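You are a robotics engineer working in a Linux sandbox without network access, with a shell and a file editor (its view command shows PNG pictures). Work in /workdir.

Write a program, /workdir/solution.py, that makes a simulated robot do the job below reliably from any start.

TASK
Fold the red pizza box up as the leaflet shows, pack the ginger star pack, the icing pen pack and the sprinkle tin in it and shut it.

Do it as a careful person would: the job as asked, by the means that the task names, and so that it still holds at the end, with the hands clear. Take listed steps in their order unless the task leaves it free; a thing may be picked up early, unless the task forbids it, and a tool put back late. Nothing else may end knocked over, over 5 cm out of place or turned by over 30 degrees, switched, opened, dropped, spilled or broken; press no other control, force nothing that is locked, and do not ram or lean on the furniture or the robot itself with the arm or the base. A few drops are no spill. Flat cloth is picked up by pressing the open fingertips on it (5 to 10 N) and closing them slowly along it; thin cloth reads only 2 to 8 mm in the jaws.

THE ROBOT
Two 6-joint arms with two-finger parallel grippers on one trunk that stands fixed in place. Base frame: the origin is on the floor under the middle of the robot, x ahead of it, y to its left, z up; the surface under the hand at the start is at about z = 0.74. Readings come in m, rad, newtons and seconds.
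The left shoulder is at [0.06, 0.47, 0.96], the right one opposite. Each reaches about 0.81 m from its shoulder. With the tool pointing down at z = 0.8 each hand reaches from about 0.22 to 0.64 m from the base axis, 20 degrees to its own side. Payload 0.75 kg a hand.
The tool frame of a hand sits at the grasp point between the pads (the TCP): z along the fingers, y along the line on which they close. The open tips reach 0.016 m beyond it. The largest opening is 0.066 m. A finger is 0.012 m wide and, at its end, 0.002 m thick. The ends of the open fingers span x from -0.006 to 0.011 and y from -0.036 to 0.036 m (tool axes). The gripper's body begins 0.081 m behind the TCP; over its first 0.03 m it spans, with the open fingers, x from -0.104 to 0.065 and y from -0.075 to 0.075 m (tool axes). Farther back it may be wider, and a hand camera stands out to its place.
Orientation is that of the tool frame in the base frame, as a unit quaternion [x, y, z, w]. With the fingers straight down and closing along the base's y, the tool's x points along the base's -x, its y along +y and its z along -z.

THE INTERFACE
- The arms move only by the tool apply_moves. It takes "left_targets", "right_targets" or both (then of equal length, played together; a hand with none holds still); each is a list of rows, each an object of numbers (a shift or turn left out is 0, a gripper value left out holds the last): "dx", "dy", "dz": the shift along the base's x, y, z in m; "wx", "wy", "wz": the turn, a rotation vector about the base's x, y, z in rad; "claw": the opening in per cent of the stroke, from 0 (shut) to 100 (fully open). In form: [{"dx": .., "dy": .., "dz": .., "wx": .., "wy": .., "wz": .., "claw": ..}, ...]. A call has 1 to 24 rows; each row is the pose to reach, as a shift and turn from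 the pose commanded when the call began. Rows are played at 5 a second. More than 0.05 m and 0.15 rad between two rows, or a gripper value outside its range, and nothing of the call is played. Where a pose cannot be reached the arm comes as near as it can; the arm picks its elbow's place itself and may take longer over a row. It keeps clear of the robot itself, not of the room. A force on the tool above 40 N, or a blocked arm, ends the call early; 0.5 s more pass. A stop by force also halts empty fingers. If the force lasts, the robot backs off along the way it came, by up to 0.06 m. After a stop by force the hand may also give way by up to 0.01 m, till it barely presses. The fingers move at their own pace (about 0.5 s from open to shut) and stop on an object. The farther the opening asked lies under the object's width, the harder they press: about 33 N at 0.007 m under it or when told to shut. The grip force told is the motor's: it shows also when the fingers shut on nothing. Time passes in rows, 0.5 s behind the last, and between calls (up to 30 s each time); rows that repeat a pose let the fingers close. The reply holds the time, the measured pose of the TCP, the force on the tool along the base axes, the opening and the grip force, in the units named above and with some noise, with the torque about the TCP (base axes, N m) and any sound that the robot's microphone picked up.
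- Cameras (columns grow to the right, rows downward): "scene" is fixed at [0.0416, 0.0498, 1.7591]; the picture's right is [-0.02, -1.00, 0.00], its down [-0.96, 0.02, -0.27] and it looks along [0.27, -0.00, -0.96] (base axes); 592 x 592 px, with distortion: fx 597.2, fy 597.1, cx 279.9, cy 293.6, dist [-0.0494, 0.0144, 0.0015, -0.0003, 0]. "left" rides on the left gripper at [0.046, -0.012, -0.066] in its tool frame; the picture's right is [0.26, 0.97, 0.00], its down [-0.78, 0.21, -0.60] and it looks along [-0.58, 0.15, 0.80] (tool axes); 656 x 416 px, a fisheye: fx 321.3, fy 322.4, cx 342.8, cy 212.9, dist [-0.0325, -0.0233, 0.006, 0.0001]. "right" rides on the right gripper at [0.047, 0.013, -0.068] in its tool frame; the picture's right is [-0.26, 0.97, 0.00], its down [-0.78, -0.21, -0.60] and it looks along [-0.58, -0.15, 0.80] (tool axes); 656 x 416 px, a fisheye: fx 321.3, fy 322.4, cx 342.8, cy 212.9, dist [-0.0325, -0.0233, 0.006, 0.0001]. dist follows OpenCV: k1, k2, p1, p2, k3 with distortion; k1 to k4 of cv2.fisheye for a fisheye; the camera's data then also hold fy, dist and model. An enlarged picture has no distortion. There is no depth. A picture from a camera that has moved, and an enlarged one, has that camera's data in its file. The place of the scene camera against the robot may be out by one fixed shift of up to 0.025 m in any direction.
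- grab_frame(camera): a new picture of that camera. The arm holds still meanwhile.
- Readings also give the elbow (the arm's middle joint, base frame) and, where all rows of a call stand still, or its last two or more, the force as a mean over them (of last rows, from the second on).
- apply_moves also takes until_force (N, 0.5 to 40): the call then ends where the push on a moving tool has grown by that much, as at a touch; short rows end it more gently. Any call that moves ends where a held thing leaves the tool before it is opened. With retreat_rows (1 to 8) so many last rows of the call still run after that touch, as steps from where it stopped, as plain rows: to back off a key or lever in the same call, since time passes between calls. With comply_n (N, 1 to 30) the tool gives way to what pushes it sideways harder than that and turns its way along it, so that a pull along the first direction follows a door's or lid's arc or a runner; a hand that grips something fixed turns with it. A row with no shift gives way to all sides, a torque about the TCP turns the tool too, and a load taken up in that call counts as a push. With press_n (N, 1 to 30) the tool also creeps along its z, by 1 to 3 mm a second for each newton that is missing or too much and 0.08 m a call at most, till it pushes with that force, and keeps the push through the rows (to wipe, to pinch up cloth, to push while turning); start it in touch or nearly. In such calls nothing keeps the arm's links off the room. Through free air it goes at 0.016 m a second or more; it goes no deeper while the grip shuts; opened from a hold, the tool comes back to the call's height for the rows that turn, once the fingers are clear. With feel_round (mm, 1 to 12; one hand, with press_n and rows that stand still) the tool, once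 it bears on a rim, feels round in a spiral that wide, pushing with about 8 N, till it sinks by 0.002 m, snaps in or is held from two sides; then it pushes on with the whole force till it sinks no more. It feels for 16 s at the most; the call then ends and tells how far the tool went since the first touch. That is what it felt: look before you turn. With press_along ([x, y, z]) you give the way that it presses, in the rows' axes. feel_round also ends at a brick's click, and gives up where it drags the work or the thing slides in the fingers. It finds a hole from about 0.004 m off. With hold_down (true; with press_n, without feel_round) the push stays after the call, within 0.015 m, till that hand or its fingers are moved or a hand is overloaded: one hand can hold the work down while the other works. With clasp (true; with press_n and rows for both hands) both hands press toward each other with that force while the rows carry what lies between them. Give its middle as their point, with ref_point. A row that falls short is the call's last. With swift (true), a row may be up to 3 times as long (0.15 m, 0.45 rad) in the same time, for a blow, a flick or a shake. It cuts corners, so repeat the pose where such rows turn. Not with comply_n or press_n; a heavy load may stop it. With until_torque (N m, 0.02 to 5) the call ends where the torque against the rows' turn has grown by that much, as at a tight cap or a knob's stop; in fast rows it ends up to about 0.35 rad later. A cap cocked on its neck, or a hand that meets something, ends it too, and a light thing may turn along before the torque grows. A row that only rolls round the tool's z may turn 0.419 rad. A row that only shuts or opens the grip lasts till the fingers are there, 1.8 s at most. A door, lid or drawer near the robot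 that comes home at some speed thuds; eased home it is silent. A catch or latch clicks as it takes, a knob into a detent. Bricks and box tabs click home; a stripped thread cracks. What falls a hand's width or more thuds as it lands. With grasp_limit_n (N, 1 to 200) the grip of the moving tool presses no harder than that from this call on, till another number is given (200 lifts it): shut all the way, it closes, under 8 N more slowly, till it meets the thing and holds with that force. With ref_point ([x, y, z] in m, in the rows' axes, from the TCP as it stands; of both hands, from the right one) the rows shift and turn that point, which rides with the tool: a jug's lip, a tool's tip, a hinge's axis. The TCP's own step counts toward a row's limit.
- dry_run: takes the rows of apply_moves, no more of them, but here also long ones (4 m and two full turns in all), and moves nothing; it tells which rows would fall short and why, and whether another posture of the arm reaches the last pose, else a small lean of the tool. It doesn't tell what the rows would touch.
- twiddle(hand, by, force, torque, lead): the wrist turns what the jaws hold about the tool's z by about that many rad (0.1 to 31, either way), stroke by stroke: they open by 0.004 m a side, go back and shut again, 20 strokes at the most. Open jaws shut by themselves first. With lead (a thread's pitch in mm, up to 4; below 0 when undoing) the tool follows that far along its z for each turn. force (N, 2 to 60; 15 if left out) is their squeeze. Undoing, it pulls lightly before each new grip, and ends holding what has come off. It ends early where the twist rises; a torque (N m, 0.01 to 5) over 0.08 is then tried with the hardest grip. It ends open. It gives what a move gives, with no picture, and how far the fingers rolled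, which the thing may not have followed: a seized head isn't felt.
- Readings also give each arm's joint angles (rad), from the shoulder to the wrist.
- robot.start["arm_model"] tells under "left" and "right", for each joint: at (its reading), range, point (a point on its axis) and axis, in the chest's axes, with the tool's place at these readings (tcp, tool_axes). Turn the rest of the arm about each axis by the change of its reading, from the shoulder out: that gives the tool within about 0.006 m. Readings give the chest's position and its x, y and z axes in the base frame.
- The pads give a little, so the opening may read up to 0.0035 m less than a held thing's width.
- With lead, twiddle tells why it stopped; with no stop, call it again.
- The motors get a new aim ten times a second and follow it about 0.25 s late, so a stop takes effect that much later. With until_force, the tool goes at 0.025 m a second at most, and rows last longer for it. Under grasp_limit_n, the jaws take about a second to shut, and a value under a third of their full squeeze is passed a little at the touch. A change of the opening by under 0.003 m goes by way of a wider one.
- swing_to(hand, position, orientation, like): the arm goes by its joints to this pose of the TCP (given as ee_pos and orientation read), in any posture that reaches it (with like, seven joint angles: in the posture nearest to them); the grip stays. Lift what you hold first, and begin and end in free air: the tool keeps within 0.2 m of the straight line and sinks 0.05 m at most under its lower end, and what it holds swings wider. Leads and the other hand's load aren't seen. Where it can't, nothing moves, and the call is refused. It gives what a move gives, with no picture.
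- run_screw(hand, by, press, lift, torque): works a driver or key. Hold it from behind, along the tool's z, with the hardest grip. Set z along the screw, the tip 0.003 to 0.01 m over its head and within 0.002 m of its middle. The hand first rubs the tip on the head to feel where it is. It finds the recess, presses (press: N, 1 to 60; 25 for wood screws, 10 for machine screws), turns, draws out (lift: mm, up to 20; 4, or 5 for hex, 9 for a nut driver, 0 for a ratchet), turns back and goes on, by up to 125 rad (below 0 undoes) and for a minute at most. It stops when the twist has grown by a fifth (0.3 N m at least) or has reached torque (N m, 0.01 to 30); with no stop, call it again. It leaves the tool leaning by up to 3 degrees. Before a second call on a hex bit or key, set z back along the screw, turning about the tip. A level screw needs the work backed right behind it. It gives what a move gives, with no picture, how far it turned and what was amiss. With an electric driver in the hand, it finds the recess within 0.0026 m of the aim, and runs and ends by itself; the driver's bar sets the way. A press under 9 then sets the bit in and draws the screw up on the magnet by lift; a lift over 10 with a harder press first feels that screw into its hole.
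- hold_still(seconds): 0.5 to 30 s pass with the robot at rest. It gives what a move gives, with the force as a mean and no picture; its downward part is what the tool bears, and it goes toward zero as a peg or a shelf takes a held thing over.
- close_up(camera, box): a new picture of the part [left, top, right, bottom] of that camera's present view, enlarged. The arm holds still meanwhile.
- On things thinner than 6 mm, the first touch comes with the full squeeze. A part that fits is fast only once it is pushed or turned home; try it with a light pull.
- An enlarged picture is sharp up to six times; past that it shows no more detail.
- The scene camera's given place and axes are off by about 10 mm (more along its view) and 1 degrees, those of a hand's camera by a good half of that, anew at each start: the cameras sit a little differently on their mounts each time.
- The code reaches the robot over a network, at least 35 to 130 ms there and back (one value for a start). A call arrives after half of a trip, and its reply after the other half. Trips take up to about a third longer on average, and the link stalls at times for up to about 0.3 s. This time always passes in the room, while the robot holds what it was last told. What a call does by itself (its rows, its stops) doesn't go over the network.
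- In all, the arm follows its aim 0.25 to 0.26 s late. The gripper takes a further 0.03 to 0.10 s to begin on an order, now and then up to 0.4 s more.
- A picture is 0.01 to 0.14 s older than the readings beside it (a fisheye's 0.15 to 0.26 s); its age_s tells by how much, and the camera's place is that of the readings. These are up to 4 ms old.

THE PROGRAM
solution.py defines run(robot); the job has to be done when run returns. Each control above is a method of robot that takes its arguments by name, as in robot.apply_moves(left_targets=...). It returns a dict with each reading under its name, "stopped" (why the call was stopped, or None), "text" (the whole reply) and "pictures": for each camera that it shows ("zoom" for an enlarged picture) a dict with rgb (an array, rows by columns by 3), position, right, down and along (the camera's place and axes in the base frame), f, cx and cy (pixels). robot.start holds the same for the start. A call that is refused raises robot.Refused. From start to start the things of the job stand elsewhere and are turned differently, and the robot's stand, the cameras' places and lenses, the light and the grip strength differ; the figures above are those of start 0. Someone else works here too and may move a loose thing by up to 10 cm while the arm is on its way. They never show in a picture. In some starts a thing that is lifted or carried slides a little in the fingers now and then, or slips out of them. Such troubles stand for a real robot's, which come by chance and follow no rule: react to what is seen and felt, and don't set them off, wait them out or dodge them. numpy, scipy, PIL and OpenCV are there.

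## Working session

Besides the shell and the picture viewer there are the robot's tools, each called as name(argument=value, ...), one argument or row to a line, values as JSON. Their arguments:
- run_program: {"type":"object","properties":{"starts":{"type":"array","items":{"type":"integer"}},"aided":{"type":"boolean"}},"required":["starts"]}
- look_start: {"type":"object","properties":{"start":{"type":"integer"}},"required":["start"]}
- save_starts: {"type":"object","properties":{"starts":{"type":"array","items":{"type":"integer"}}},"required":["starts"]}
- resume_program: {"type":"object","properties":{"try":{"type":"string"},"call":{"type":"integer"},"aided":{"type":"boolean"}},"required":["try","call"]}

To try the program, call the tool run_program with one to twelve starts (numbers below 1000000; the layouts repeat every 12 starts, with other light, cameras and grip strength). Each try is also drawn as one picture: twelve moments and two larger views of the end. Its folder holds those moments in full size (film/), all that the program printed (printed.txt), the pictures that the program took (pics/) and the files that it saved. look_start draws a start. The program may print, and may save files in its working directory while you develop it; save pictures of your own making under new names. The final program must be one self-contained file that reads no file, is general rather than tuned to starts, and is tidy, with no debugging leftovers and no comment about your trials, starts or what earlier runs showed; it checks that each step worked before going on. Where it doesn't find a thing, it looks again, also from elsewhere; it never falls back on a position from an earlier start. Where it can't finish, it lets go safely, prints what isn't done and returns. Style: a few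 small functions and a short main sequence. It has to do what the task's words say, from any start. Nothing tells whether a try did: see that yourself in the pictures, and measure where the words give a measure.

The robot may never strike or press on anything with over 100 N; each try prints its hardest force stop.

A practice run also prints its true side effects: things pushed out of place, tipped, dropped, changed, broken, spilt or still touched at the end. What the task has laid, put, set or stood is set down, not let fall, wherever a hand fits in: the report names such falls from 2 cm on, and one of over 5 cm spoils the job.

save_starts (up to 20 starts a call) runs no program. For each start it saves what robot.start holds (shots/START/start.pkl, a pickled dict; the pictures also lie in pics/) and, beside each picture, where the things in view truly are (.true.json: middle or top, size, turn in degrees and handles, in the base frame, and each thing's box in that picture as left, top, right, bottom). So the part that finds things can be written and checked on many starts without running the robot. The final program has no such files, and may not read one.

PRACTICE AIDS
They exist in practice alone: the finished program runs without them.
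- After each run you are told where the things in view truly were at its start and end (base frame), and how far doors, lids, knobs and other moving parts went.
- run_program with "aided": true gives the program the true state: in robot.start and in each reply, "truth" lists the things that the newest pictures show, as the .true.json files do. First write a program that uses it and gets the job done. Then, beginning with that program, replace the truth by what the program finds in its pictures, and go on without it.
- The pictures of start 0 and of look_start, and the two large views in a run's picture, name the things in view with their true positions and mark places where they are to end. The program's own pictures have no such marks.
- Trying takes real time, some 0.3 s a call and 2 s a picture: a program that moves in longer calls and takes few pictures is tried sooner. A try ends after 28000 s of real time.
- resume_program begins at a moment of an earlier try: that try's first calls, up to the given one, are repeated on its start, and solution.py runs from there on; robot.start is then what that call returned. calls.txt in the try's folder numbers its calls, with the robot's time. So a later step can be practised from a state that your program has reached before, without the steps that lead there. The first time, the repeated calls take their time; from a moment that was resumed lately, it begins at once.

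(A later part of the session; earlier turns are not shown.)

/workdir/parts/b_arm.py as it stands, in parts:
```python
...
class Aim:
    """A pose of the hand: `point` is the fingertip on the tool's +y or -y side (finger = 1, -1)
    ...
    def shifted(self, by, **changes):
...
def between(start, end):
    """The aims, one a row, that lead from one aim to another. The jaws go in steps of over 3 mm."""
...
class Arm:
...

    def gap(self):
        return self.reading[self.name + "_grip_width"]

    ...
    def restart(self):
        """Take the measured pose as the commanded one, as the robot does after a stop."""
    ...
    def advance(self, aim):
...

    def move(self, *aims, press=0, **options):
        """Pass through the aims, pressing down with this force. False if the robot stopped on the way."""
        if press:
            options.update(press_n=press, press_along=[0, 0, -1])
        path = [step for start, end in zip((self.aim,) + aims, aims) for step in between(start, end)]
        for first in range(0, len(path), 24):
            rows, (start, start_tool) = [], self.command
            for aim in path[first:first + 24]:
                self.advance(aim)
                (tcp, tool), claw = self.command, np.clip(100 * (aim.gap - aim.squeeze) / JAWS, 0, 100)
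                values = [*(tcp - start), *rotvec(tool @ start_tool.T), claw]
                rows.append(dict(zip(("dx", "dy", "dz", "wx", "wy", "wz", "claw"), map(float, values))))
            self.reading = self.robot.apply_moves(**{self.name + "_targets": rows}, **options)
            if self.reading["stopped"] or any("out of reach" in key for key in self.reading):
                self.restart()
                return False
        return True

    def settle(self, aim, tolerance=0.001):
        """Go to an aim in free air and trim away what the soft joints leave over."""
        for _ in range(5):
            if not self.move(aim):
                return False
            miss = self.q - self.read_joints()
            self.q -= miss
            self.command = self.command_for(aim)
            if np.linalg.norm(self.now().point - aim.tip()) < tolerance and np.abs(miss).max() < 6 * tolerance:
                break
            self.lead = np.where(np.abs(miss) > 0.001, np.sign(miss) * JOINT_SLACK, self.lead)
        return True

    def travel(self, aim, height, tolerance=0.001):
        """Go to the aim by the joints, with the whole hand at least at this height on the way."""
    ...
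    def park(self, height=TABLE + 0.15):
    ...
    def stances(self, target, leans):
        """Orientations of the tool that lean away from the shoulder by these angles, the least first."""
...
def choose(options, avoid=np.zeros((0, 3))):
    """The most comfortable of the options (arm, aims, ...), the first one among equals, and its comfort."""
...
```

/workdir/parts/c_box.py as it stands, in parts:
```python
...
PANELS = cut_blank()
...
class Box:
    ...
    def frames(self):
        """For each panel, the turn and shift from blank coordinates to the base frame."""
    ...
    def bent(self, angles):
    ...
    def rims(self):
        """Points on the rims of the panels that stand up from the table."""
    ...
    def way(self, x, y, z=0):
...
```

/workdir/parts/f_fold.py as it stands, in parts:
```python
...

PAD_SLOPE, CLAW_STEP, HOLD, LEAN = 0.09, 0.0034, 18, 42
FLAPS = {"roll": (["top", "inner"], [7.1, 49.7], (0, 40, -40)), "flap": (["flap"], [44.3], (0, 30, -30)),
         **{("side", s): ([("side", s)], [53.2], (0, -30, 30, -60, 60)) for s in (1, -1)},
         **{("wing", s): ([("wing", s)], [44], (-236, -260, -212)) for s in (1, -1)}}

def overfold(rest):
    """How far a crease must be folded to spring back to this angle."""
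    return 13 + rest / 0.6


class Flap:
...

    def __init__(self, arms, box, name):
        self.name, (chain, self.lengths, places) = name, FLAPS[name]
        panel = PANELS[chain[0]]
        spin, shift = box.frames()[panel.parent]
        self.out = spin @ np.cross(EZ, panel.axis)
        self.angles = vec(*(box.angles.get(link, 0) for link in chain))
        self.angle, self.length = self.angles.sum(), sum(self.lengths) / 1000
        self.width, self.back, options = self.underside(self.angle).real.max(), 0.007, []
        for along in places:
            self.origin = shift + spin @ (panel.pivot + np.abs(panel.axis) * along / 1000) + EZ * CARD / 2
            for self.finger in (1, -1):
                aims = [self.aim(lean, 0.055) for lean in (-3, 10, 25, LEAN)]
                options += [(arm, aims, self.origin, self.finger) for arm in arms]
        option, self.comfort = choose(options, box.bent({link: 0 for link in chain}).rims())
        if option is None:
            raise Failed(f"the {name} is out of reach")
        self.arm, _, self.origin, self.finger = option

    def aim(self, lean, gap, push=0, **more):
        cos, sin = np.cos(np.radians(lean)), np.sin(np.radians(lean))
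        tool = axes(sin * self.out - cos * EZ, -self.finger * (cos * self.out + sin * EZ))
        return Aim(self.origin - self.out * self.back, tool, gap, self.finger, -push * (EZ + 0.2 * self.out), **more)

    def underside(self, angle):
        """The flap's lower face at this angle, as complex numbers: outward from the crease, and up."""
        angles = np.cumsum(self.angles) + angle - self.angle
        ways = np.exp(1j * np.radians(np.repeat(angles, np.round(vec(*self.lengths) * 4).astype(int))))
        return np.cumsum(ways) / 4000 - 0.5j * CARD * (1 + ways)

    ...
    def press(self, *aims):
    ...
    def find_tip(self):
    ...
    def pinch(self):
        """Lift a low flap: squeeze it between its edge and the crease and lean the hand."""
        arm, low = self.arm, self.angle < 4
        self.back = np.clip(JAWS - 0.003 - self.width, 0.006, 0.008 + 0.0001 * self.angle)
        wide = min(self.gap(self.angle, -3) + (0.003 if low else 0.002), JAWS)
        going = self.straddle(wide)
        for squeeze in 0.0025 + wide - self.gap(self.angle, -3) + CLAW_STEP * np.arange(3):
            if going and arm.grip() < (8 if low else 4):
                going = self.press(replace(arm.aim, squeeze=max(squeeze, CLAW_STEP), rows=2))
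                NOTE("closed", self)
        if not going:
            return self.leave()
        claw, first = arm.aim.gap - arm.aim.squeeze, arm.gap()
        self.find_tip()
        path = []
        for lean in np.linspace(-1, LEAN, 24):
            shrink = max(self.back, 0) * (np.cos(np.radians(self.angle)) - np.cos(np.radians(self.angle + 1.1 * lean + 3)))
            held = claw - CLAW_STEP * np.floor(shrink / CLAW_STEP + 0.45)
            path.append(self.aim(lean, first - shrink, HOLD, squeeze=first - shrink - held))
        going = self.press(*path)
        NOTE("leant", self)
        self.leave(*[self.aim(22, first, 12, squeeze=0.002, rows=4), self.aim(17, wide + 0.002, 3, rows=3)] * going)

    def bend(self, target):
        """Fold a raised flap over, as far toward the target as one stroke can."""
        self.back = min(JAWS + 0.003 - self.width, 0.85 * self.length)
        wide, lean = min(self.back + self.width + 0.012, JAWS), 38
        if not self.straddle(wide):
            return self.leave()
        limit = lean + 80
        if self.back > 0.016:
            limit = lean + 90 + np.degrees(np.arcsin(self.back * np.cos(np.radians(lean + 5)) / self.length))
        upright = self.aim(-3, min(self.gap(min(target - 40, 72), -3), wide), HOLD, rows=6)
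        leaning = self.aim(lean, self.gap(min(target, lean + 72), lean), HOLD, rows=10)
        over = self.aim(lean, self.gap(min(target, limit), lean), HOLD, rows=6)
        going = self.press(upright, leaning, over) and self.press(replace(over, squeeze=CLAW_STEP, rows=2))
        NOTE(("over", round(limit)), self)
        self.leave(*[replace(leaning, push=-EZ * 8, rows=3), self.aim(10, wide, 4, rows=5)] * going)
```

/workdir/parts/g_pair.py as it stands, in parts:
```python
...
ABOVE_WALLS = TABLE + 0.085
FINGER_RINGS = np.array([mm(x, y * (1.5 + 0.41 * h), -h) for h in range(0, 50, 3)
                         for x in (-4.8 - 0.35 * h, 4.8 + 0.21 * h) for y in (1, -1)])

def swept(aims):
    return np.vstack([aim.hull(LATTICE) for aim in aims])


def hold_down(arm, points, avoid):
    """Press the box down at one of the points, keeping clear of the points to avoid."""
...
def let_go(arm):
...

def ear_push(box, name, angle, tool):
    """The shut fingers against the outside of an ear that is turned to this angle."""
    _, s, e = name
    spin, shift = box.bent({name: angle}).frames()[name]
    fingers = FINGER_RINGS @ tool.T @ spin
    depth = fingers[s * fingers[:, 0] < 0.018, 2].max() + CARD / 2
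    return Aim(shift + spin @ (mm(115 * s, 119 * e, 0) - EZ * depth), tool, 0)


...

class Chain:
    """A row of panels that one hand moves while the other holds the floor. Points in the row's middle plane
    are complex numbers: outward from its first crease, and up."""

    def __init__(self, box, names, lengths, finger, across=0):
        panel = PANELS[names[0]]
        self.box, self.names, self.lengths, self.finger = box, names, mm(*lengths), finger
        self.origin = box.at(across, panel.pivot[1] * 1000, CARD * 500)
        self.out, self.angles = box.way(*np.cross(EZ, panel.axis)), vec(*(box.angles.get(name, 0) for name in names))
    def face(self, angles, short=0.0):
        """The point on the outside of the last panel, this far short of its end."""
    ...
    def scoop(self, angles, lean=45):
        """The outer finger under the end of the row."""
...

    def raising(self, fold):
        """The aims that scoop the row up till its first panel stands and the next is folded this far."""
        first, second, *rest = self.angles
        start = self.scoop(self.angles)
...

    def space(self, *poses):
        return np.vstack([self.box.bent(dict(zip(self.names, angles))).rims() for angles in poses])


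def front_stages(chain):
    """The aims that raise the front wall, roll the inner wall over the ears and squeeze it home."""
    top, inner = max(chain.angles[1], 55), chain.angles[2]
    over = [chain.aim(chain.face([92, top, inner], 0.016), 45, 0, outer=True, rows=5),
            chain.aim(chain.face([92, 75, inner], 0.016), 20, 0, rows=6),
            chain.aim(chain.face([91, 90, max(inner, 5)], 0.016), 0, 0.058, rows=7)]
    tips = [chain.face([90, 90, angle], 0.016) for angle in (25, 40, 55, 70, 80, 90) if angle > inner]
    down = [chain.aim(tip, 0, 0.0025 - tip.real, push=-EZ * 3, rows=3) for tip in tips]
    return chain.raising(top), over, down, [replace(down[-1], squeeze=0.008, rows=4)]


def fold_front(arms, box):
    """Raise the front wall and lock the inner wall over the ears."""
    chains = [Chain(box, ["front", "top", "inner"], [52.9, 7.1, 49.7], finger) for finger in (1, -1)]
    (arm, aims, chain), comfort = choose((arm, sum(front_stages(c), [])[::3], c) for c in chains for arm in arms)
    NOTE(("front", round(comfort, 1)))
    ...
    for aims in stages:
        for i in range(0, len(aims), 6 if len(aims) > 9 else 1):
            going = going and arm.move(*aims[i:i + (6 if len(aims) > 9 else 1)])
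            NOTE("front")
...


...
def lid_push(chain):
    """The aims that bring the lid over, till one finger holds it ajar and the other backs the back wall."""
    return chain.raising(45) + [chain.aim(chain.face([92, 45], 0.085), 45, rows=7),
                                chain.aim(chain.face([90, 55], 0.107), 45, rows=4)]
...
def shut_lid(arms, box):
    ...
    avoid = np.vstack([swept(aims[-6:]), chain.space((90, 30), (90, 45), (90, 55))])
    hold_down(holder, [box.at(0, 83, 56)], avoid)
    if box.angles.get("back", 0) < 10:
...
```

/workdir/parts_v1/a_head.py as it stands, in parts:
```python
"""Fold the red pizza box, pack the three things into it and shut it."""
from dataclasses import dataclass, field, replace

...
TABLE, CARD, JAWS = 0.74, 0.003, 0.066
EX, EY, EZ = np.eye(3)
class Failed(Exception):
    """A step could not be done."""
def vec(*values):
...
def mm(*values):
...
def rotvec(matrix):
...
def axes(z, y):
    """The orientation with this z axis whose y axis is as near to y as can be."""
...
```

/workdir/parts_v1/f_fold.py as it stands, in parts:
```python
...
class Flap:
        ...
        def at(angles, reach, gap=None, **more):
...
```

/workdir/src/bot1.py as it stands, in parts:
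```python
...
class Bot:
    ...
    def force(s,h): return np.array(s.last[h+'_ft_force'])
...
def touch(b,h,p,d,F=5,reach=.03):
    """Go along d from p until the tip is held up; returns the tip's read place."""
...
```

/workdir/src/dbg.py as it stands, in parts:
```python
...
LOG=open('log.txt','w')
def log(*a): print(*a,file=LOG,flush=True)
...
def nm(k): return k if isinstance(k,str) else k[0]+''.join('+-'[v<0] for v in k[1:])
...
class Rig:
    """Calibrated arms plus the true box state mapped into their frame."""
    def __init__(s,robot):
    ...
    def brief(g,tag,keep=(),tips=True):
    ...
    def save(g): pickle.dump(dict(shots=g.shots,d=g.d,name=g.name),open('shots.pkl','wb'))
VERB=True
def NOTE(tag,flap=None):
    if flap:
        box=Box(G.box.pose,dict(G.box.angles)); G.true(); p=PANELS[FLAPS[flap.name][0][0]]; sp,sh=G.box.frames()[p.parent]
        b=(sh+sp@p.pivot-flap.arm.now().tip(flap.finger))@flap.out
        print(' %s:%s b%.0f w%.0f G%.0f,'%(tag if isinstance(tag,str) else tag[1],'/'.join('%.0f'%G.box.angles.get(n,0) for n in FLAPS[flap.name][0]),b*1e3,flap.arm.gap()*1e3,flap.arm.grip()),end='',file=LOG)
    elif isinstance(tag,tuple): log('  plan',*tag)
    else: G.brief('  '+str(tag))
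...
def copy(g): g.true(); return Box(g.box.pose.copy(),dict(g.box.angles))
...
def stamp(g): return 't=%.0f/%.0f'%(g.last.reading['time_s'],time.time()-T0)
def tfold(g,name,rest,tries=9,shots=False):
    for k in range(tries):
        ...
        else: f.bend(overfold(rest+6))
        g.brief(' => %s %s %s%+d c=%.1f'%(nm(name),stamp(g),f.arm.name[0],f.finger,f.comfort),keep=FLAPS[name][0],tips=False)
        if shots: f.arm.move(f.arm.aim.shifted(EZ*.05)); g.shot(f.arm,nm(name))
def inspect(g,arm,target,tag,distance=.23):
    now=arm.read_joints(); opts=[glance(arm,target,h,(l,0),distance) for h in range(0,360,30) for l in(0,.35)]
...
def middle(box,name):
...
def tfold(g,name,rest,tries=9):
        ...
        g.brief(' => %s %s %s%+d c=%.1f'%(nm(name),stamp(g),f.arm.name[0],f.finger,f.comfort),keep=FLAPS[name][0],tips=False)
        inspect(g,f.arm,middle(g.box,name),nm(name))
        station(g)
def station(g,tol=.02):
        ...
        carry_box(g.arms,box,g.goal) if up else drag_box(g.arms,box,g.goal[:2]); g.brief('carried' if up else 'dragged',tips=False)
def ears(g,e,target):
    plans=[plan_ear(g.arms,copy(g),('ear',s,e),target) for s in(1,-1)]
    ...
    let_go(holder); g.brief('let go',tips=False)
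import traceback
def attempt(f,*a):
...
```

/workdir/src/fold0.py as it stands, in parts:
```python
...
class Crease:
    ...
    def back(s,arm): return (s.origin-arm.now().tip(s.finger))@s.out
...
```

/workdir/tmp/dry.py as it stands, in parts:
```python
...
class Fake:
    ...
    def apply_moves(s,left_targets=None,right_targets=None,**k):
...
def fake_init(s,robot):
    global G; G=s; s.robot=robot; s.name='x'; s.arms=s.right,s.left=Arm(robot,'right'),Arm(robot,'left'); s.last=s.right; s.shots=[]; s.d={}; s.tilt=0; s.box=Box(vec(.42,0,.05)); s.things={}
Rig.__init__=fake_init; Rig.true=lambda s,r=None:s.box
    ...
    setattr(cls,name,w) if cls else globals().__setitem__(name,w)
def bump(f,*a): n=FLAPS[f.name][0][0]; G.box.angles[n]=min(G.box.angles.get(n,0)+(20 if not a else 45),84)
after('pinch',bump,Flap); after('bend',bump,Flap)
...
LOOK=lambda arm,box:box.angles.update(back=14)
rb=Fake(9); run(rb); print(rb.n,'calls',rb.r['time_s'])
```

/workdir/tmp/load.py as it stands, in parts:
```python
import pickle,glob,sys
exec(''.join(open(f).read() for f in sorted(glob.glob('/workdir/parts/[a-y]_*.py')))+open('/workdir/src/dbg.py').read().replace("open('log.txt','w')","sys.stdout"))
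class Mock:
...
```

```bash
cd /workdir && for n in 10 5; do echo == $n; grep -v "=> wing\|=> flap\|=> side\|plan" runs/041_start$n/log.txt | cut -c1-170 | awk '!/^  front/ || ++c>4' | head -48; done
```

```text
== 10
began 23:34:18
cal 10 [ 0.3917 -0.0497  0.0995] [ 0.398  -0.049   0.1047] t=127
[ -1.  -0.   8.  -3.  31. -31.  -0.  -0.   1.  -0.  -5.  -0.  -8.  -2.   0.  -9.  -3.  -9.]
[  5.   8.   1. -27. -27.  29. -11.  -0.   2.  -1.  -9.   2.  -7.  -2.   8.   8.  -5. -13.]
dragged | 415 -200 5.7   
 closed:18 b7 w57 G2, closed:18 b8 w56 G7,  STOP right stopped in row 24 (right hand): the held thing left the tool; the commanded pose is now the measured one []
dragged | 408 -211 5.9   
carried | 411 -211 -0.1   
  STOP right stopped in row 3 (right hand): the force on the tool passed its limit at 40 N (the readings are from after the []
 closed:16 b7 w57 G4, closed:16 b6 w56 G10, leant:67 b4 w50 G1,  STOP right stopped in row 2 (right hand): the held thing left the tool; the commanded pose is now the mea
 closed:0/0 b3 w61 G6, closed:0/0 b3 w60 G10, leant:8/-2 b2 w53 G0, => roll t=463/442 r-1 c=0.8 | 393 -210 -0.1  top=8 inner=-2 
 closed:8/-1 b6 w63 G6, leant:42/14 b4 w58 G4, => roll t=486/463 r-1 c=0.7 | 393 -210 0.3  top=17 inner=-1 
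 closed:17/-1 b4 w60 G2, closed:17/-1 b4 w58 G5, leant:52/13 b3 w53 G4, => roll t=510/485 r-1 c=0.8 | 393 -211 0.5  top=23 inner=1 
carried | 392 -42 -0.3   
held | 392 -42 -0.3   | l 1 124 4 / 124 4 e[ 1 -2  1] G19 F[-1 -1 13]
  swept | 392 -42 -0.3  side+=67 ear+-=150 | r 72 -52 38 / -52 38 e[-1 -2  0] G18 F[-6 -6  2]
ear t=574/543 | 392 -42 -0.3  ear+-=79 
  swept | 405 -39 3.7  side-=105 ear--=-0 | r -81 -48 38 / -48 38 e[3 0 1] G20 F[-1 -4  4]
ear t=595/568 | 406 -39 4.1  side-=82 ear--=2 
let go | 405 -39 4.2   
held | 405 -39 4.2   | r -1 -200 3 / -200 3 e[-1  0  0] G18 F[-4 -4 13]
  swept | 405 -39 4.2  side+=63 ear++=150 | l 74 53 39 / 53 39 e[-3  0 -1] G19 F[-8  7  2]
ear t=638/606 | 406 -39 4.2  ear++=78 
  swept | 417 -48 2.7  side-=72 ear-+=149 | l -73 65 38 / 65 38 e[2 2 0] G20 F[-3  9  2]
ear t=661/633 | 417 -48 2.7  ear-+=79 
let go | 416 -47 2.7   
carried | 391 -39 -0.3  side-=82 
  front | 391 -39 -0.3  front=89 ear-+=93 inner=7 ear++=102 | l 3 56 87 / 10 134 e[ 3 -2  4] G0 F[-5  6  4]
  front | 391 -39 -0.3  front=92 ear-+=99 side+=65 inner=10 ear++=109 | l 3 50 83 / 4 130 e[ 3 -2  7] G0 F[-3  5  5]
  front | 391 -39 -0.3  front=90 ear-+=96 top=46 side+=70 inner=12 ear++=106 | l 3 46 84 / 46 84 e[ 3 -5  6] G18 F[ 2 -2  6]
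  front | 391 -39 -0.3  side-=81 front=92 ear-+=99 side+=74 inner=25 ear++=113 | l 4 43 72 / 43 72 e[ 3 -2  8] G19 F[-5 10  6]
  front | 391 -39 -0.3  front=31 ear-+=79 top=86 side+=78 ear++=76 | l 4 43 58 / 101 58 e[ 4 -2  6] G0 F[-7  8  4]
  front | 391 -39 -0.3  side-=88 front=44 ear-+=98 top=97 side+=85 inner=21 ear++=105 | l 4 45 55 / 86 55 e[ 4 -4 13] G2 F[-8 11 15]
  front | 391 -39 -0.3  ear-+=108 ear++=111 | l 4 47 56 / 84 55 e[ 4 -5 21] G2 F[-2  1 23]
  front | 391 -39 -0.3  front=47 ear-+=120 ear++=120 | l 4 51 56 / 82 55 e[ 4 -7 28] G3 F[-2  0 22]
  front | 391 -39 -0.3  front=49 ear-+=132 ear++=129 | l 4 57 55 / 81 55 e[ 4 -9 32] G3 F[-3  1 26]
  front | 391 -39 -0.3  ear-+=140 side+=86 inner=20 ear++=135 | l 4 61 55 / 80 55 e[  4 -10  34] G4 F[-2  1 25]
  front | 391 -39 -0.5  ear-+=142 top=99 inner=18 ear++=137 | l 4 64 56 / 79 55 e[  4 -12  35] G12 F[-1  0 25]
  front | 391 -40 -0.5  ear-+=140 | l 4 65 56 / 80 55 e[  4 -12  35] G24 F[-7  5 24]
  opened | 391 -40 -0.5  side-=85 front=43 ear-+=119 top=102 side+=83 ear++=120 | l 4 86 54 / 59 55 e[  5 -12  34] G2 F[-6  5 20]
front t=741/704 | 390 -41 -0.5  side-=82 front=49 ear-+=80 back=-0 ear--=2 top=68 side+=77 inner=12 ear++=78 ear+-=79 lid=0 wing-=0 flap=1 wing+=0 | r 0 -42 56 / -42 56 e
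 closed:2 b6 w51 G5, closed:2 b5 w50 G12, leant:51 b5 w46 G2,  STOP right stopped in row 3 (right hand): the force on the tool passed its limit at 40 N (the readings are 
carried | 390 -39 -0.1  front=47 
Traceback (most recent call last):
  File "solution.py", line 1072, in attempt
    try: f(*a)
         ~^^^^
  File "solution.py", line 880, in shut_lid
== 5
began 23:34:18
cal 5 [ 0.4391 -0.0776 -0.358 ] [ 0.438  -0.076  -0.3665] t=126
[ -5.   5.  -7.  19.   4. -27.   0.  -1.   1.   2.  -1.  -2.   6.   2.  -9.  -3.  -3.   1.]
[ -2.  -1.  -2.  18. -24.  17.  -5.  -4.   2.   4.   1.  -1.  -5.   3.   9.  -5.   2.  -2.]
dragged | 415 -205 -21.8   
carried | 422 -210 -0.7   
carried | 414 -209 0.7   
  STOP right stopped in row 22 (right hand): the held thing left the tool; the commanded pose is now the measured one []
carried | 412 -209 0.7   
  STOP right stopped in row 22 (right hand): the held thing left the tool; the commanded pose is now the measured one []
carried | 408 -209 0.5   
  STOP right stopped in row 22 (right hand): the held thing left the tool; the commanded pose is now the measured one []
carried | 407 -209 0.7   
 closed:0/0 b2 w61 G3, closed:0/-0 b1 w59 G7, closed:0/-0 b-1 w58 G12, leant:1/8 b-3 w50 G0, => roll t=580/535 r-1 c=0.7 | 407 -211 1.3  top=1 inner=8 
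 closed:1/8 b6 w63 G6, leant:2/16 b-5 w54 G0, => roll t=603/557 r-1 c=0.7 | 405 -222 1.3  top=2 inner=16 
carried | 389 -41 -0.1   
held | 389 -41 -0.1   | l 1 126 4 / 126 4 e[1 1 1] G20 F[-2  2 12]
  swept | 389 -41 -0.1  side+=68 ear+-=148 | r 73 -54 36 / -54 36 e[ 1 -3 -2] G20 F[-7 -6  2]
ear t=665/606 | 389 -41 -0.1  ear+-=79 
  swept | 400 -39 4.2  side-=104 | r -81 -48 39 / -48 39 e[ 2 -1  2] G21 F[-3 -7  3]
ear t=686/632 | 401 -39 4.9  side-=80 ear--=2 
let go | 401 -39 4.7   
held | 401 -39 4.7   | r -2 -202 3 / -202 3 e[-2 -2  0] G19 F[ 2  0 12]
  swept | 401 -39 4.7  side+=64 ear++=153 | l 75 53 39 / 53 39 e[-1  0 -1] G20 F[-8  7  2]
ear t=730/671 | 401 -39 4.7  ear++=80 
  swept | 413 -55 3.3  side-=71 ear-+=146 | l -73 71 39 / 71 39 e[3 2 1] G21 F[-3  8  2]
ear t=751/697 | 413 -54 3.3  ear-+=78 
let go | 412 -51 2.7   
carried | 392 -38 0.7  side-=80 
  front | 392 -38 0.5  ear-+=93 front=91 top=14 inner=36 ear++=101 | l 2 55 86 / 9 132 e[ 2 -1  6] G0 F[-4  5  4]
  front | 392 -38 0.5  ear-+=108 front=94 top=18 inner=44 side+=68 ear++=110 | l 2 46 78 / 1 125 e[ 2 -2  9] G0 F[-4  4  7]
  front | 392 -38 0.5  ear-+=99 front=92 inner=49 side+=72 ear++=104 | l 2 43 79 / 43 79 e[ 2 -4  9] G21 F[ 1 -2  6]
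  front | 392 -39 0.5  ear-+=119 front=96 inner=56 side+=74 ear++=112 | l 2 40 70 / 40 70 e[ 2 -5 14] G20 F[-6  6 10]
  front | 392 -39 0.5  side-=78 ear-+=75 front=44 inner=92 side+=77 ear++=78 | l 2 41 62 / 100 61 e[ 2 -6 16] G0 F[-5  7 12]
  front | 392 -39 0.5  ear-+=100 front=60 top=17 ear++=103 | l 1 42 63 / 83 62 e[ 2 -7 21] G1 F[-5  5 19]
  front | 392 -39 0.5  side-=81 ear-+=111 front=67 side+=81 ear++=114 | l 1 39 63 / 76 61 e[  2 -15  28] G0 F[ 1 -7 24]
  front | 392 -39 0.5  side-=84 ear-+=116 front=70 side+=83 ear++=120 | l 1 42 62 / 72 60 e[  2 -18  33] G0 F[ 2 -7 21]
  front | 392 -39 0.5  side-=86 ear-+=122 front=74 inner=94 side+=86 ear++=126 | l 2 47 60 / 68 59 e[  2 -21  36] G0 F[ 2 -8 23]
  front | 392 -39 0.5  side-=88 ear-+=125 front=76 side+=89 ear++=130 | l 1 50 59 / 66 58 e[  2 -23  37] G0 F[  2 -10  21]
  front | 392 -39 0.5  ear-+=127 ear++=132 | l 2 55 58 / 66 58 e[  2 -24  37] G0 F[  3 -10  21]
  front | 392 -39 0.5  side-=91 front=78 side+=92 ear++=134 | l 2 62 57 / 65 57 e[  2 -21  37] G0 F[-1 -4 21]
  opened | 392 -39 0.5  ear-+=106 front=64 inner=103 ear++=115 | l 2 78 56 / 53 58 e[  2 -19  36] G0 F[ 0 -4 19]
front t=830/768 | 391 -40 0.5  side-=80 ear--=2 ear-+=79 back=0 wing-=0 front=51 top=10 lid=-0 inner=78 side+=79 ear+-=78 flap=1 wing+=0 ear++=80 | r 1 -44 57 / -44 57 e[
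 closed:7 b10 w52 G5,  STOP right stopped in row 24 (right hand): the held thing left the tool; the commanded pose is now the measured one []
carried | 390 -38 0.5  front=48 
Traceback (most recent call last):
  File "solution.py", line 1072, in attempt
    try: f(*a)
```

```bash
cd /workdir
python3 - <<'E'
p='parts/b_arm.py'; s=open(p).read()
old=s[s.index("    def move(self"):s.index("    def settle")]
new='''    def move(self, *aims, press=0, carrying=False, **options):
        """Pass through the aims, pressing down with this force. False if the robot stopped on the way;
        card that slips from the jaws counts as a stop only while carrying."""
        if press:
            options.update(press_n=press, press_along=[0, 0, -1])
        path = [step for start, end in zip((self.aim,) + aims, aims) for step in between(start, end)]
        while path:
            rows, (start, start_tool) = [], self.command
            for aim in path[:24]:
                self.advance(aim)
                (tcp, tool), claw = self.command, np.clip(100 * (aim.gap - aim.squeeze) / JAWS, 0, 100)
                values = [*(tcp - start), *rotvec(tool @ start_tool.T), claw]
                rows.append(dict(zip(("dx", "dy", "dz", "wx", "wy", "wz", "claw"), map(float, values))))
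            self.reading = self.robot.apply_moves(**{self.name + "_targets": rows}, **options)
            slip = re.search(r"row (\\d+).*left the tool", self.reading["stopped"] or "")
            if self.reading["stopped"] or any("out of reach" in key for key in self.reading):
                self.restart()
                if carrying or not slip:
                    return False
            path = path[int(slip[1]) if slip else 24:]
            if slip and path:
                path = between(self.aim, path[0]) + path[1:]
        return True

'''
s=s.replace(old,new); open(p,'w').write(s)
p='parts/a_head.py'; s=open(p).read(); s=s.replace("from dataclasses","import re\nfrom dataclasses"); open(p,'w').write(s)

p='parts/f_fold.py'; s=open(p).read()
s=s[:s.index("FLAPS = ")]+'''FLAPS = {"inner": (49.7, (0,)), "flap": (44.3, (0, 30, -30)), **{("side", s): (53.2, (0, -30, 30, -60, 60)) for s in (1, -1)},
         **{("wing", s): (44, (-236, -260, -212)) for s in (1, -1)}}
'''+s[s.index("\n\ndef overfold"):]
old=s[s.index("    def __init__(self, arms, box, name)"):s.index("    def aim(self, lean")]
new='''    def __init__(self, arms, box, name):
        panel, (length, places) = PANELS[name], FLAPS[name]
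        self.name, self.angle, self.length = name, box.angles.get(name, 0), length / 1000
        self.out, self.width, self.back = box.way(*np.cross(EZ, panel.axis)), self.underside(self.angle).real.max(), 0.007
        options = []
        for along in places:
            self.origin = box.at(*(panel.pivot * 1000 + np.abs(panel.axis) * along + EZ * CARD * 1000))
            for self.finger in (1, -1):
                aims = [self.aim(lean, 0.055) for lean in (-3, 10, 25, LEAN)]
                options += [(arm, aims, self.origin, self.finger) for arm in arms]
        option, self.comfort = choose(options, box.bent({name: 0}).rims())
        if option is None:
            raise Failed(f"the {name} is out of reach")
        self.arm, _, self.origin, self.finger = option

'''
s=s.replace(old,new)
old=s[s.index("        angles = np.cumsum(self.angles)"):s.index("    def gap(self")]
s=s.replace(old,'''        way = np.exp(1j * np.radians(angle))
        return np.linspace(0, self.length, 200) * way - 0.5j * CARD * (1 + way)

''')
s=s.replace("self.back = np.clip(JAWS - 0.003 - self.width, 0.006, 0.008 + 0.0001 * self.angle)","self.back = 0.0055 if self.name == \"inner\" else 0.008 + 0.0001 * self.angle")
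s=s.replace("path.append(self.aim(lean, first - shrink, HOLD, squeeze=first - shrink - held))","path.append(self.aim(lean, first - shrink, HOLD, squeeze=first - shrink - held).shifted(-self.out * DRAW * lean / LEAN))")
s=s.replace("PAD_SLOPE, CLAW_STEP, HOLD, LEAN = 0.09, 0.0034, 18, 42","PAD_SLOPE, CLAW_STEP, HOLD, LEAN, DRAW = 0.09, 0.0034, 18, 42, 0.012")
s=s.replace('''        NOTE("leant", self)
''','''        NOTE("leant", self)
        self.find_tip()
''')
s=s.replace('''going = self.press(upright, leaning, over) and self.press(replace(over, squeeze=CLAW_STEP, rows=2))''','''going = self.press(upright, leaning, over)''')
open(p,'w').write(s)

p='parts/g_pair.py'; s=open(p).read()
old=s[s.index("FINGER_RINGS ="):s.index("\n\ndef swept")]
s=s.replace(old,'''FINGER = np.array([mm(x, y, -h) for h in range(0, 60, 3) for x in (-4.8 - 0.35 * h, 4.8 + 0.21 * h)
                   for y in (0.09 * h, 1.5 + 0.41 * h)])
''')
old=s[s.index("def ear_push"):s.index("class Chain")]
new='''def touch(box, name, angle, place, tool, finger=0, gap=0.0, **more):
    """One fingertip, or both shut, against the outside of a side or an ear that is folded to this angle."""
    spin, shift = box.bent({name: angle}).frames()[name]
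    flesh = np.vstack([FINGER * vec(1, f, 1) for f in (1, -1) if f != -finger]) @ tool.T @ spin
    depth = flesh[np.abs(place[0] + flesh[:, 0]) < 0.134, 2].max() + CARD / 2
    return Aim(shift + spin @ (place - EZ * depth), tool, gap, finger, **more)


def side_strokes(arms, box, s, target):
    """The ways to push a raised side over and down: the arm, the aims there and the aims back."""
    first = box.angles["side", s] - 14
    for y in (0, -45, 45):
        for arm in arms:
            for tool in arm.stances(box.at(81 * s, y), (0, 15)):
                aims = [touch(box, ("side", s), angle, mm(121 * s, y, 0), tool, rows=4, push=-EZ * 3 * (angle > 125))
                        for angle in np.linspace(first, target, 6)]
                yield arm, aims, [replace(aim, push=EZ * 0, rows=2) for aim in aims[-2::-1]]


def ear_strokes(arms, box, name, target):
    """The ways to turn an ear in. The outer finger pushes it low down, so that the side stays up; then the
    inner finger takes over and squeezes it toward the side."""
    _, s, e = name
    first, place, box = box.angles.get(name, 0) - 14, mm(97 * s, 125 * e, 0), box.bent({("side", s): 88})
    for lean in (15, 25, 35):
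        for outer in (1, -1):
            tool = axes(box.way(0, -e * np.tan(np.radians(lean)), -1), box.way(outer * s, 0))
            aims = [touch(box, name, angle, place, tool, outer, 0.036, rows=2) for angle in np.linspace(first, 85, 9)]
            aims.append(replace(aims[-1], gap=0, rows=4))
            for angle in np.linspace(85, target, 9):
                aim = touch(box, name, angle, place, tool, -outer, rows=2)
                spare = np.interp(angle, (target - 25, target), (0.009, 0))
                aims.append(replace(aim, gap=0.083 + spare - (aim.point - box.at(0, 0)) @ box.way(s, 0)))
            aims[10].rows = 6
            yield from ((arm, aims, aims[-1:10:-1] + [aims[10].shifted(box.way(0, 0.008 * e))]) for arm in arms)


def stroke(arms, box, strokes, holds):
    """Make the most comfortable of the strokes while the other hand holds the box at one of the points."""
    (arm, there, back), comfort = choose(strokes)
    NOTE(("stroke", arm.name, round(comfort, 1)))
    holder, = (other for other in arms if other is not arm)
    arm.park()
    hold_down(holder, holds[holder.side], np.vstack([box.rims(), swept(there[::2])]))
    if arm.travel(there[0], ABOVE_WALLS, 0.002) and arm.move(*there[1:5]):
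        NOTE("begun")
        arm.move(*there[5:], there[-1])
        NOTE("swept")
        arm.move(*back)
    let_go(arm)
    let_go(holder)


'''
s=s.replace(old,new)
old=s[s.index("    def raising(self"):s.index("    def space")]
new='''    def raising(self, upright, folded):
        """The aims that scoop the row up to the first set of angles and push it on to the second."""
        start = self.scoop(self.angles)
        angles = np.vstack([np.linspace(self.angles, upright, 22), np.linspace(upright, folded, 9)])
        return [start.shifted(self.out * 0.026), replace(start, rows=4)] + [self.scoop(a) for a in angles]

    def span(self, inner, outer, **more):
        """The inner and the outer fingertip at these points."""
        return self.aim(inner, -np.degrees(np.angle(outer - inner)), abs(outer - inner), **more)

'''
s=s.replace(old,new)
old=s[s.index("def front_stages"):s.index("def fold_front")]
new='''def front_stages(chain):
    """The aims that raise the front wall, get the outer finger behind it, roll the inner wall over the ears
    and squeeze it home."""
    _, top, inner = chain.angles
    hooked = [90, max(top, 10), max(inner, 62 - max(top, 10))]
    tip = chain.face(hooked, 0.016)
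    change = [chain.aim(tip, 45, 0, outer=True, rows=5), chain.aim(tip, 25, 0, rows=4), chain.aim(tip, 25, 0.06, rows=5),
              chain.aim(tip, 44, 0.06, rows=4), chain.span(tip, 0.002 + 0.043j, rows=3)]
    states = [(12, 65), (12, 78), (15, 92), (25, 100), (40, 102), (60, 100), (75, 95), (90, 90)]
    tips = [chain.face([90, *state], 0.016) for state in states if sum(state) > sum(hooked[1:])]
    down = [chain.span(tip, complex(0.0025, min(0.043, tip.imag)), push=-EZ * 3, rows=3) for tip in tips]
    return chain.raising([90, top, inner], hooked), change, down, [replace(down[-1], squeeze=0.008, rows=4)]


'''
s=s.replace(old,new)
s=s.replace("chain.raising(45) +","chain.raising([92, chain.angles[1]], [92, 45]) +")
s=s.replace("hold_down(holder, [box.at(0, 83, 56)], avoid)","hold_down(holder, [box.at(0, 83, 56) if box.angles[\"front\"] > 80 else box.at(0, 110, 3)], avoid)")
s=s.replace("range(0, len(aims), 6 if len(aims) > 9 else 1)","range(0, len(aims), 11 if len(aims) > 9 else 1)").replace("aims[i:i + (6 if len(aims) > 9 else 1)]","aims[i:i + (11 if len(aims) > 9 else 1)]")
open(p,'w').write(s)

p='src/dbg.py'; s=open(p).read()
s=s.replace("p=PANELS[FLAPS[flap.name][0][0]]","p=PANELS[flap.name]").replace("for n in FLAPS[flap.name][0])","for n in (['top','inner'] if flap.name=='inner' else [flap.name]))")
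s=s[:s.index("def tfold")]+s[s.index("def inspect"):]
s=s.replace("keep=FLAPS[name][0]","keep=[name]").replace("        inspect(g,f.arm,middle(g.box,name),nm(name))\n","        if SHOTS: inspect(g,f.arm,middle(g.box,name),nm(name))\n").replace("VERB=True","VERB=True; SHOTS=False")
a=s.index("def ears("); b=s.index("import traceback")
s=s[:a]+'''def holds(b): return {1:[b.at(0,115,3)],-1:[b.at(0,-200,3)]}
def ears(g,e,target):
    for s in(1,-1):
        n=('ear',s,e); b=copy(g); stroke(g.arms,b,ear_strokes([g.right if e<0 else g.left],b,n,target),holds(b)); g.brief('ear '+stamp(g),keep=[n],tips=False)
def sides(g,target):
    for s in(1,-1):
        n=('side',s); b=copy(g); stroke(g.arms,b,side_strokes([g.right],b,s,target),holds(b)); g.brief('side '+stamp(g),keep=[n],tips=False)
'''+s[b:]
s=s.replace("tag if isinstance(tag,str) else tag[1]","tag[0] if isinstance(tag,str) else tag[1]").replace("print(' %s:%s b","print(' %s%s b").replace("log('  plan',*tag)","print(' [%s]'%' '.join(map(str,tag)),end='',file=LOG)")
open(p,'w').write(s)
E
cat > src/y6.py <<'E'
def run(robot):
    global DRAW
    g=Rig(robot); g.left.park(); g.goal=vec(.41,-.21,0); station(g); station(g); v=g.name
    DRAW={'9':.012,'10':.02}.get(v,.012)
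    for s in (-1,1): tfold(g,('side',s),76 if v=='10' else 55,8)
    if v!='5': tfold(g,'inner',14,6)
    g.goal=vec(.39,-.04,0); station(g)
    if v!='10': attempt(sides,g,164)
    attempt(ears,g,-1,167)
    if v!='5':
        attempt(ears,g,1,165); station(g,.015)
        attempt(fold_front,g.arms,copy(g)); g.right.park(); inspect(g,g.left,g.box.at(0,70,30),'front'); g.brief('front '+stamp(g),keep=PANELS,tips=False); g.save()
        if g.box.angles['inner']<80: return
    for n,r in((('wing',1),74),(('wing',-1),74),('flap',70)): attempt(tfold,g,n,r,8)
    station(g,.01); attempt(shut_lid,g.arms,copy(g)); g.right.park(); inspect(g,g.left,g.box.at(0,50,50),'end'); g.brief('end '+stamp(g),keep=PANELS,tips=False); g.save()
E
sed -i "s/n=FLAPS\[f.name\]\[0\]\[0\];/n=f.name;/" tmp/dry.py; sed -i "s/^rb=Fake(9)/rb=Fake(9); G0=None/" tmp/dry.py; sed -i "s/s.box=Box(vec(.42,0,.05))/s.box=Box(vec(.42,0,.05),{'front':0})/" tmp/dry.py; ./mk.sh src/y6.py; time python3 tmp/dry.py && grep -v "=>\|^  lid\|^  tuck" tmp/log.txt | cut -c1-150
```

```text
346 calls 696.1999999999999
began 00:00:19
dragged | 410 -210 2.9   
carried | 390 -40 0.0   
 [stroke right 1.1] [hold 1.2]  begun | 390 -40 0.0   | r 52 -45 28 / -45 28 e[0 0 0] G0 F[0 0 0]
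  swept | 390 -40 0.0   | r 45 -45 16 / -45 16 e[0 0 0] G0 F[0 0 0]
side t=199/3 | 390 -40 0.0  side+=84 
 [stroke right 1.2] [hold 0.7]  begun | 390 -40 0.0   | r -51 -0 27 / -0 27 e[0 0 0] G0 F[0 0 0]
  swept | 390 -40 0.0   | r -44 -0 15 / -0 15 e[0 0 0] G0 F[0 0 0]
side t=237/4 | 390 -40 0.0  side-=84 
 [stroke right 1.2] [hold 1.2]  begun | 390 -40 0.0   | r 61 -120 18 / -120 18 e[0 0 0] G0 F[0 0 0]
  swept | 390 -40 0.0   | r 70 -43 17 / -43 17 e[0 0 0] G0 F[0 0 0]
ear t=278/5 | 390 -40 0.0   
 [stroke right 0.9] [hold 1.2]  begun | 390 -40 0.0   | r -61 -120 18 / -120 18 e[0 0 0] G0 F[0 0 0]
  swept | 390 -40 0.0   | r -70 -43 17 / -43 17 e[0 0 0] G0 F[0 0 0]
ear t=318/5 | 390 -40 0.0   
 [stroke left 0.8] [hold 1.2]  begun | 390 -40 0.0  ear+-=85 ear--=85 | l 61 120 18 / 120 18 e[0 0 0] G0 F[ 0 -1  0]
  swept | 390 -40 0.0   | l 69 44 17 / 44 17 e[0 0 0] G0 F[ 0 -1  0]
ear t=359/6 | 390 -40 0.0   
 [stroke left 1.2] [hold 1.2]  begun | 390 -40 0.0   | l -61 120 18 / 120 18 e[0 0 0] G0 F[ 0 -1  0]
  swept | 390 -40 0.0   | l -69 44 18 / 44 18 e[0 0 0] G0 F[ 0 -1  0]
ear t=396/6 | 390 -40 0.0   
 [front 0.9] [hold 0.6]  front | 390 -40 0.0  ear++=85 ear-+=85 | l 0 156 60 / 109 107 e[0 0 0] G0 F[ 0 -1  0]
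  front | 390 -40 0.0   | l 0 91 92 / 44 139 e[0 0 0] G0 F[ 0 -1  0]
  front | 390 -40 0.0   | l 0 58 78 / 11 124 e[0 0 0] G0 F[ 0 -1  0]
  front | 390 -40 0.0   | l 0 56 78 / 56 78 e[0 0 0] G0 F[ 0 -1  0]
  front | 390 -40 0.0   | l 0 56 78 / 56 78 e[0 0 0] G0 F[ 0 -1  0]
  front | 390 -40 0.0   | l 0 56 78 / 111 53 e[0 0 0] G0 F[ 0 -1  0]
  front | 390 -40 0.0   | l -0 56 78 / 100 37 e[0 0 0] G0 F[ 0 -1  0]
  front | 390 -40 0.0   | l 0 56 78 / 89 44 e[0 0 0] G0 F[ 0 -1  0]
  front | 390 -40 0.0   | l 0 53 70 / 89 44 e[0 0 0] G0 F[ 0 -1  0]
  front | 390 -40 0.0   | l 0 51 63 / 89 44 e[0 0 0] G0 F[ 0 -1  0]
  front | 390 -40 0.0   | l -0 52 53 / 89 44 e[0 0 0] G0 F[ 0 -1  0]
  front | 390 -40 0.0   | l 0 55 43 / 89 43 e[0 0 0] G0 F[ 0 -1  0]
  front | 390 -40 0.0   | l 0 60 34 / 89 34 e[0 0 0] G0 F[ 0 -1  0]
  front | 390 -40 0.0   | l 0 68 27 / 89 27 e[0 0 0] G0 F[ 0 -1  0]
  front | 390 -40 0.0   | l 0 72 23 / 89 23 e[0 0 0] G0 F[ 0 -1  0]
  front | 390 -40 0.0   | l -0 78 21 / 89 21 e[0 0 0] G0 F[ 0 -1  0]
  front | 390 -40 0.0   | l -0 82 21 / 85 21 e[0 0 0] G0 F[ 0 -1  0]
  opened | 390 -40 0.0   | l -0 96 21 / 71 21 e[0 0 0] G0 F[ 0 -1  0]
front t=453/8 | 390 -40 0.0  front=90 side-=84 side+=84 inner=90 ear+-=85 ear--=85 ear++=85 ear-+=85 top=90 
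 [push 1.2] [hold 1.2] [lift 1.2]  lifted | 390 -40 0.0   | r 0 -227 171 / -227 171 e[0 0 0] G0 F[0 0 0]
  released | 390 -40 0.0   | r 0 -274 136 / -304 141 e[0 0 0] G0 F[0 0 0]
 [tuck 1.0]  tuck | 390 -40 0.0   | l 0 63 132 / 35 160 e[0 0 0] G0 F[ 0 -1  0]
end t=696/10 | 390 -40 0.0  front=90 side-=84 side+=84 inner=90 ear+-=85 ear--=85 ear++=85 ear-+=85 top=90 wing+=84 wing-=84 flap=84 
real	0m11.253s
user	0m10.476s
sys	0m0.574s
```

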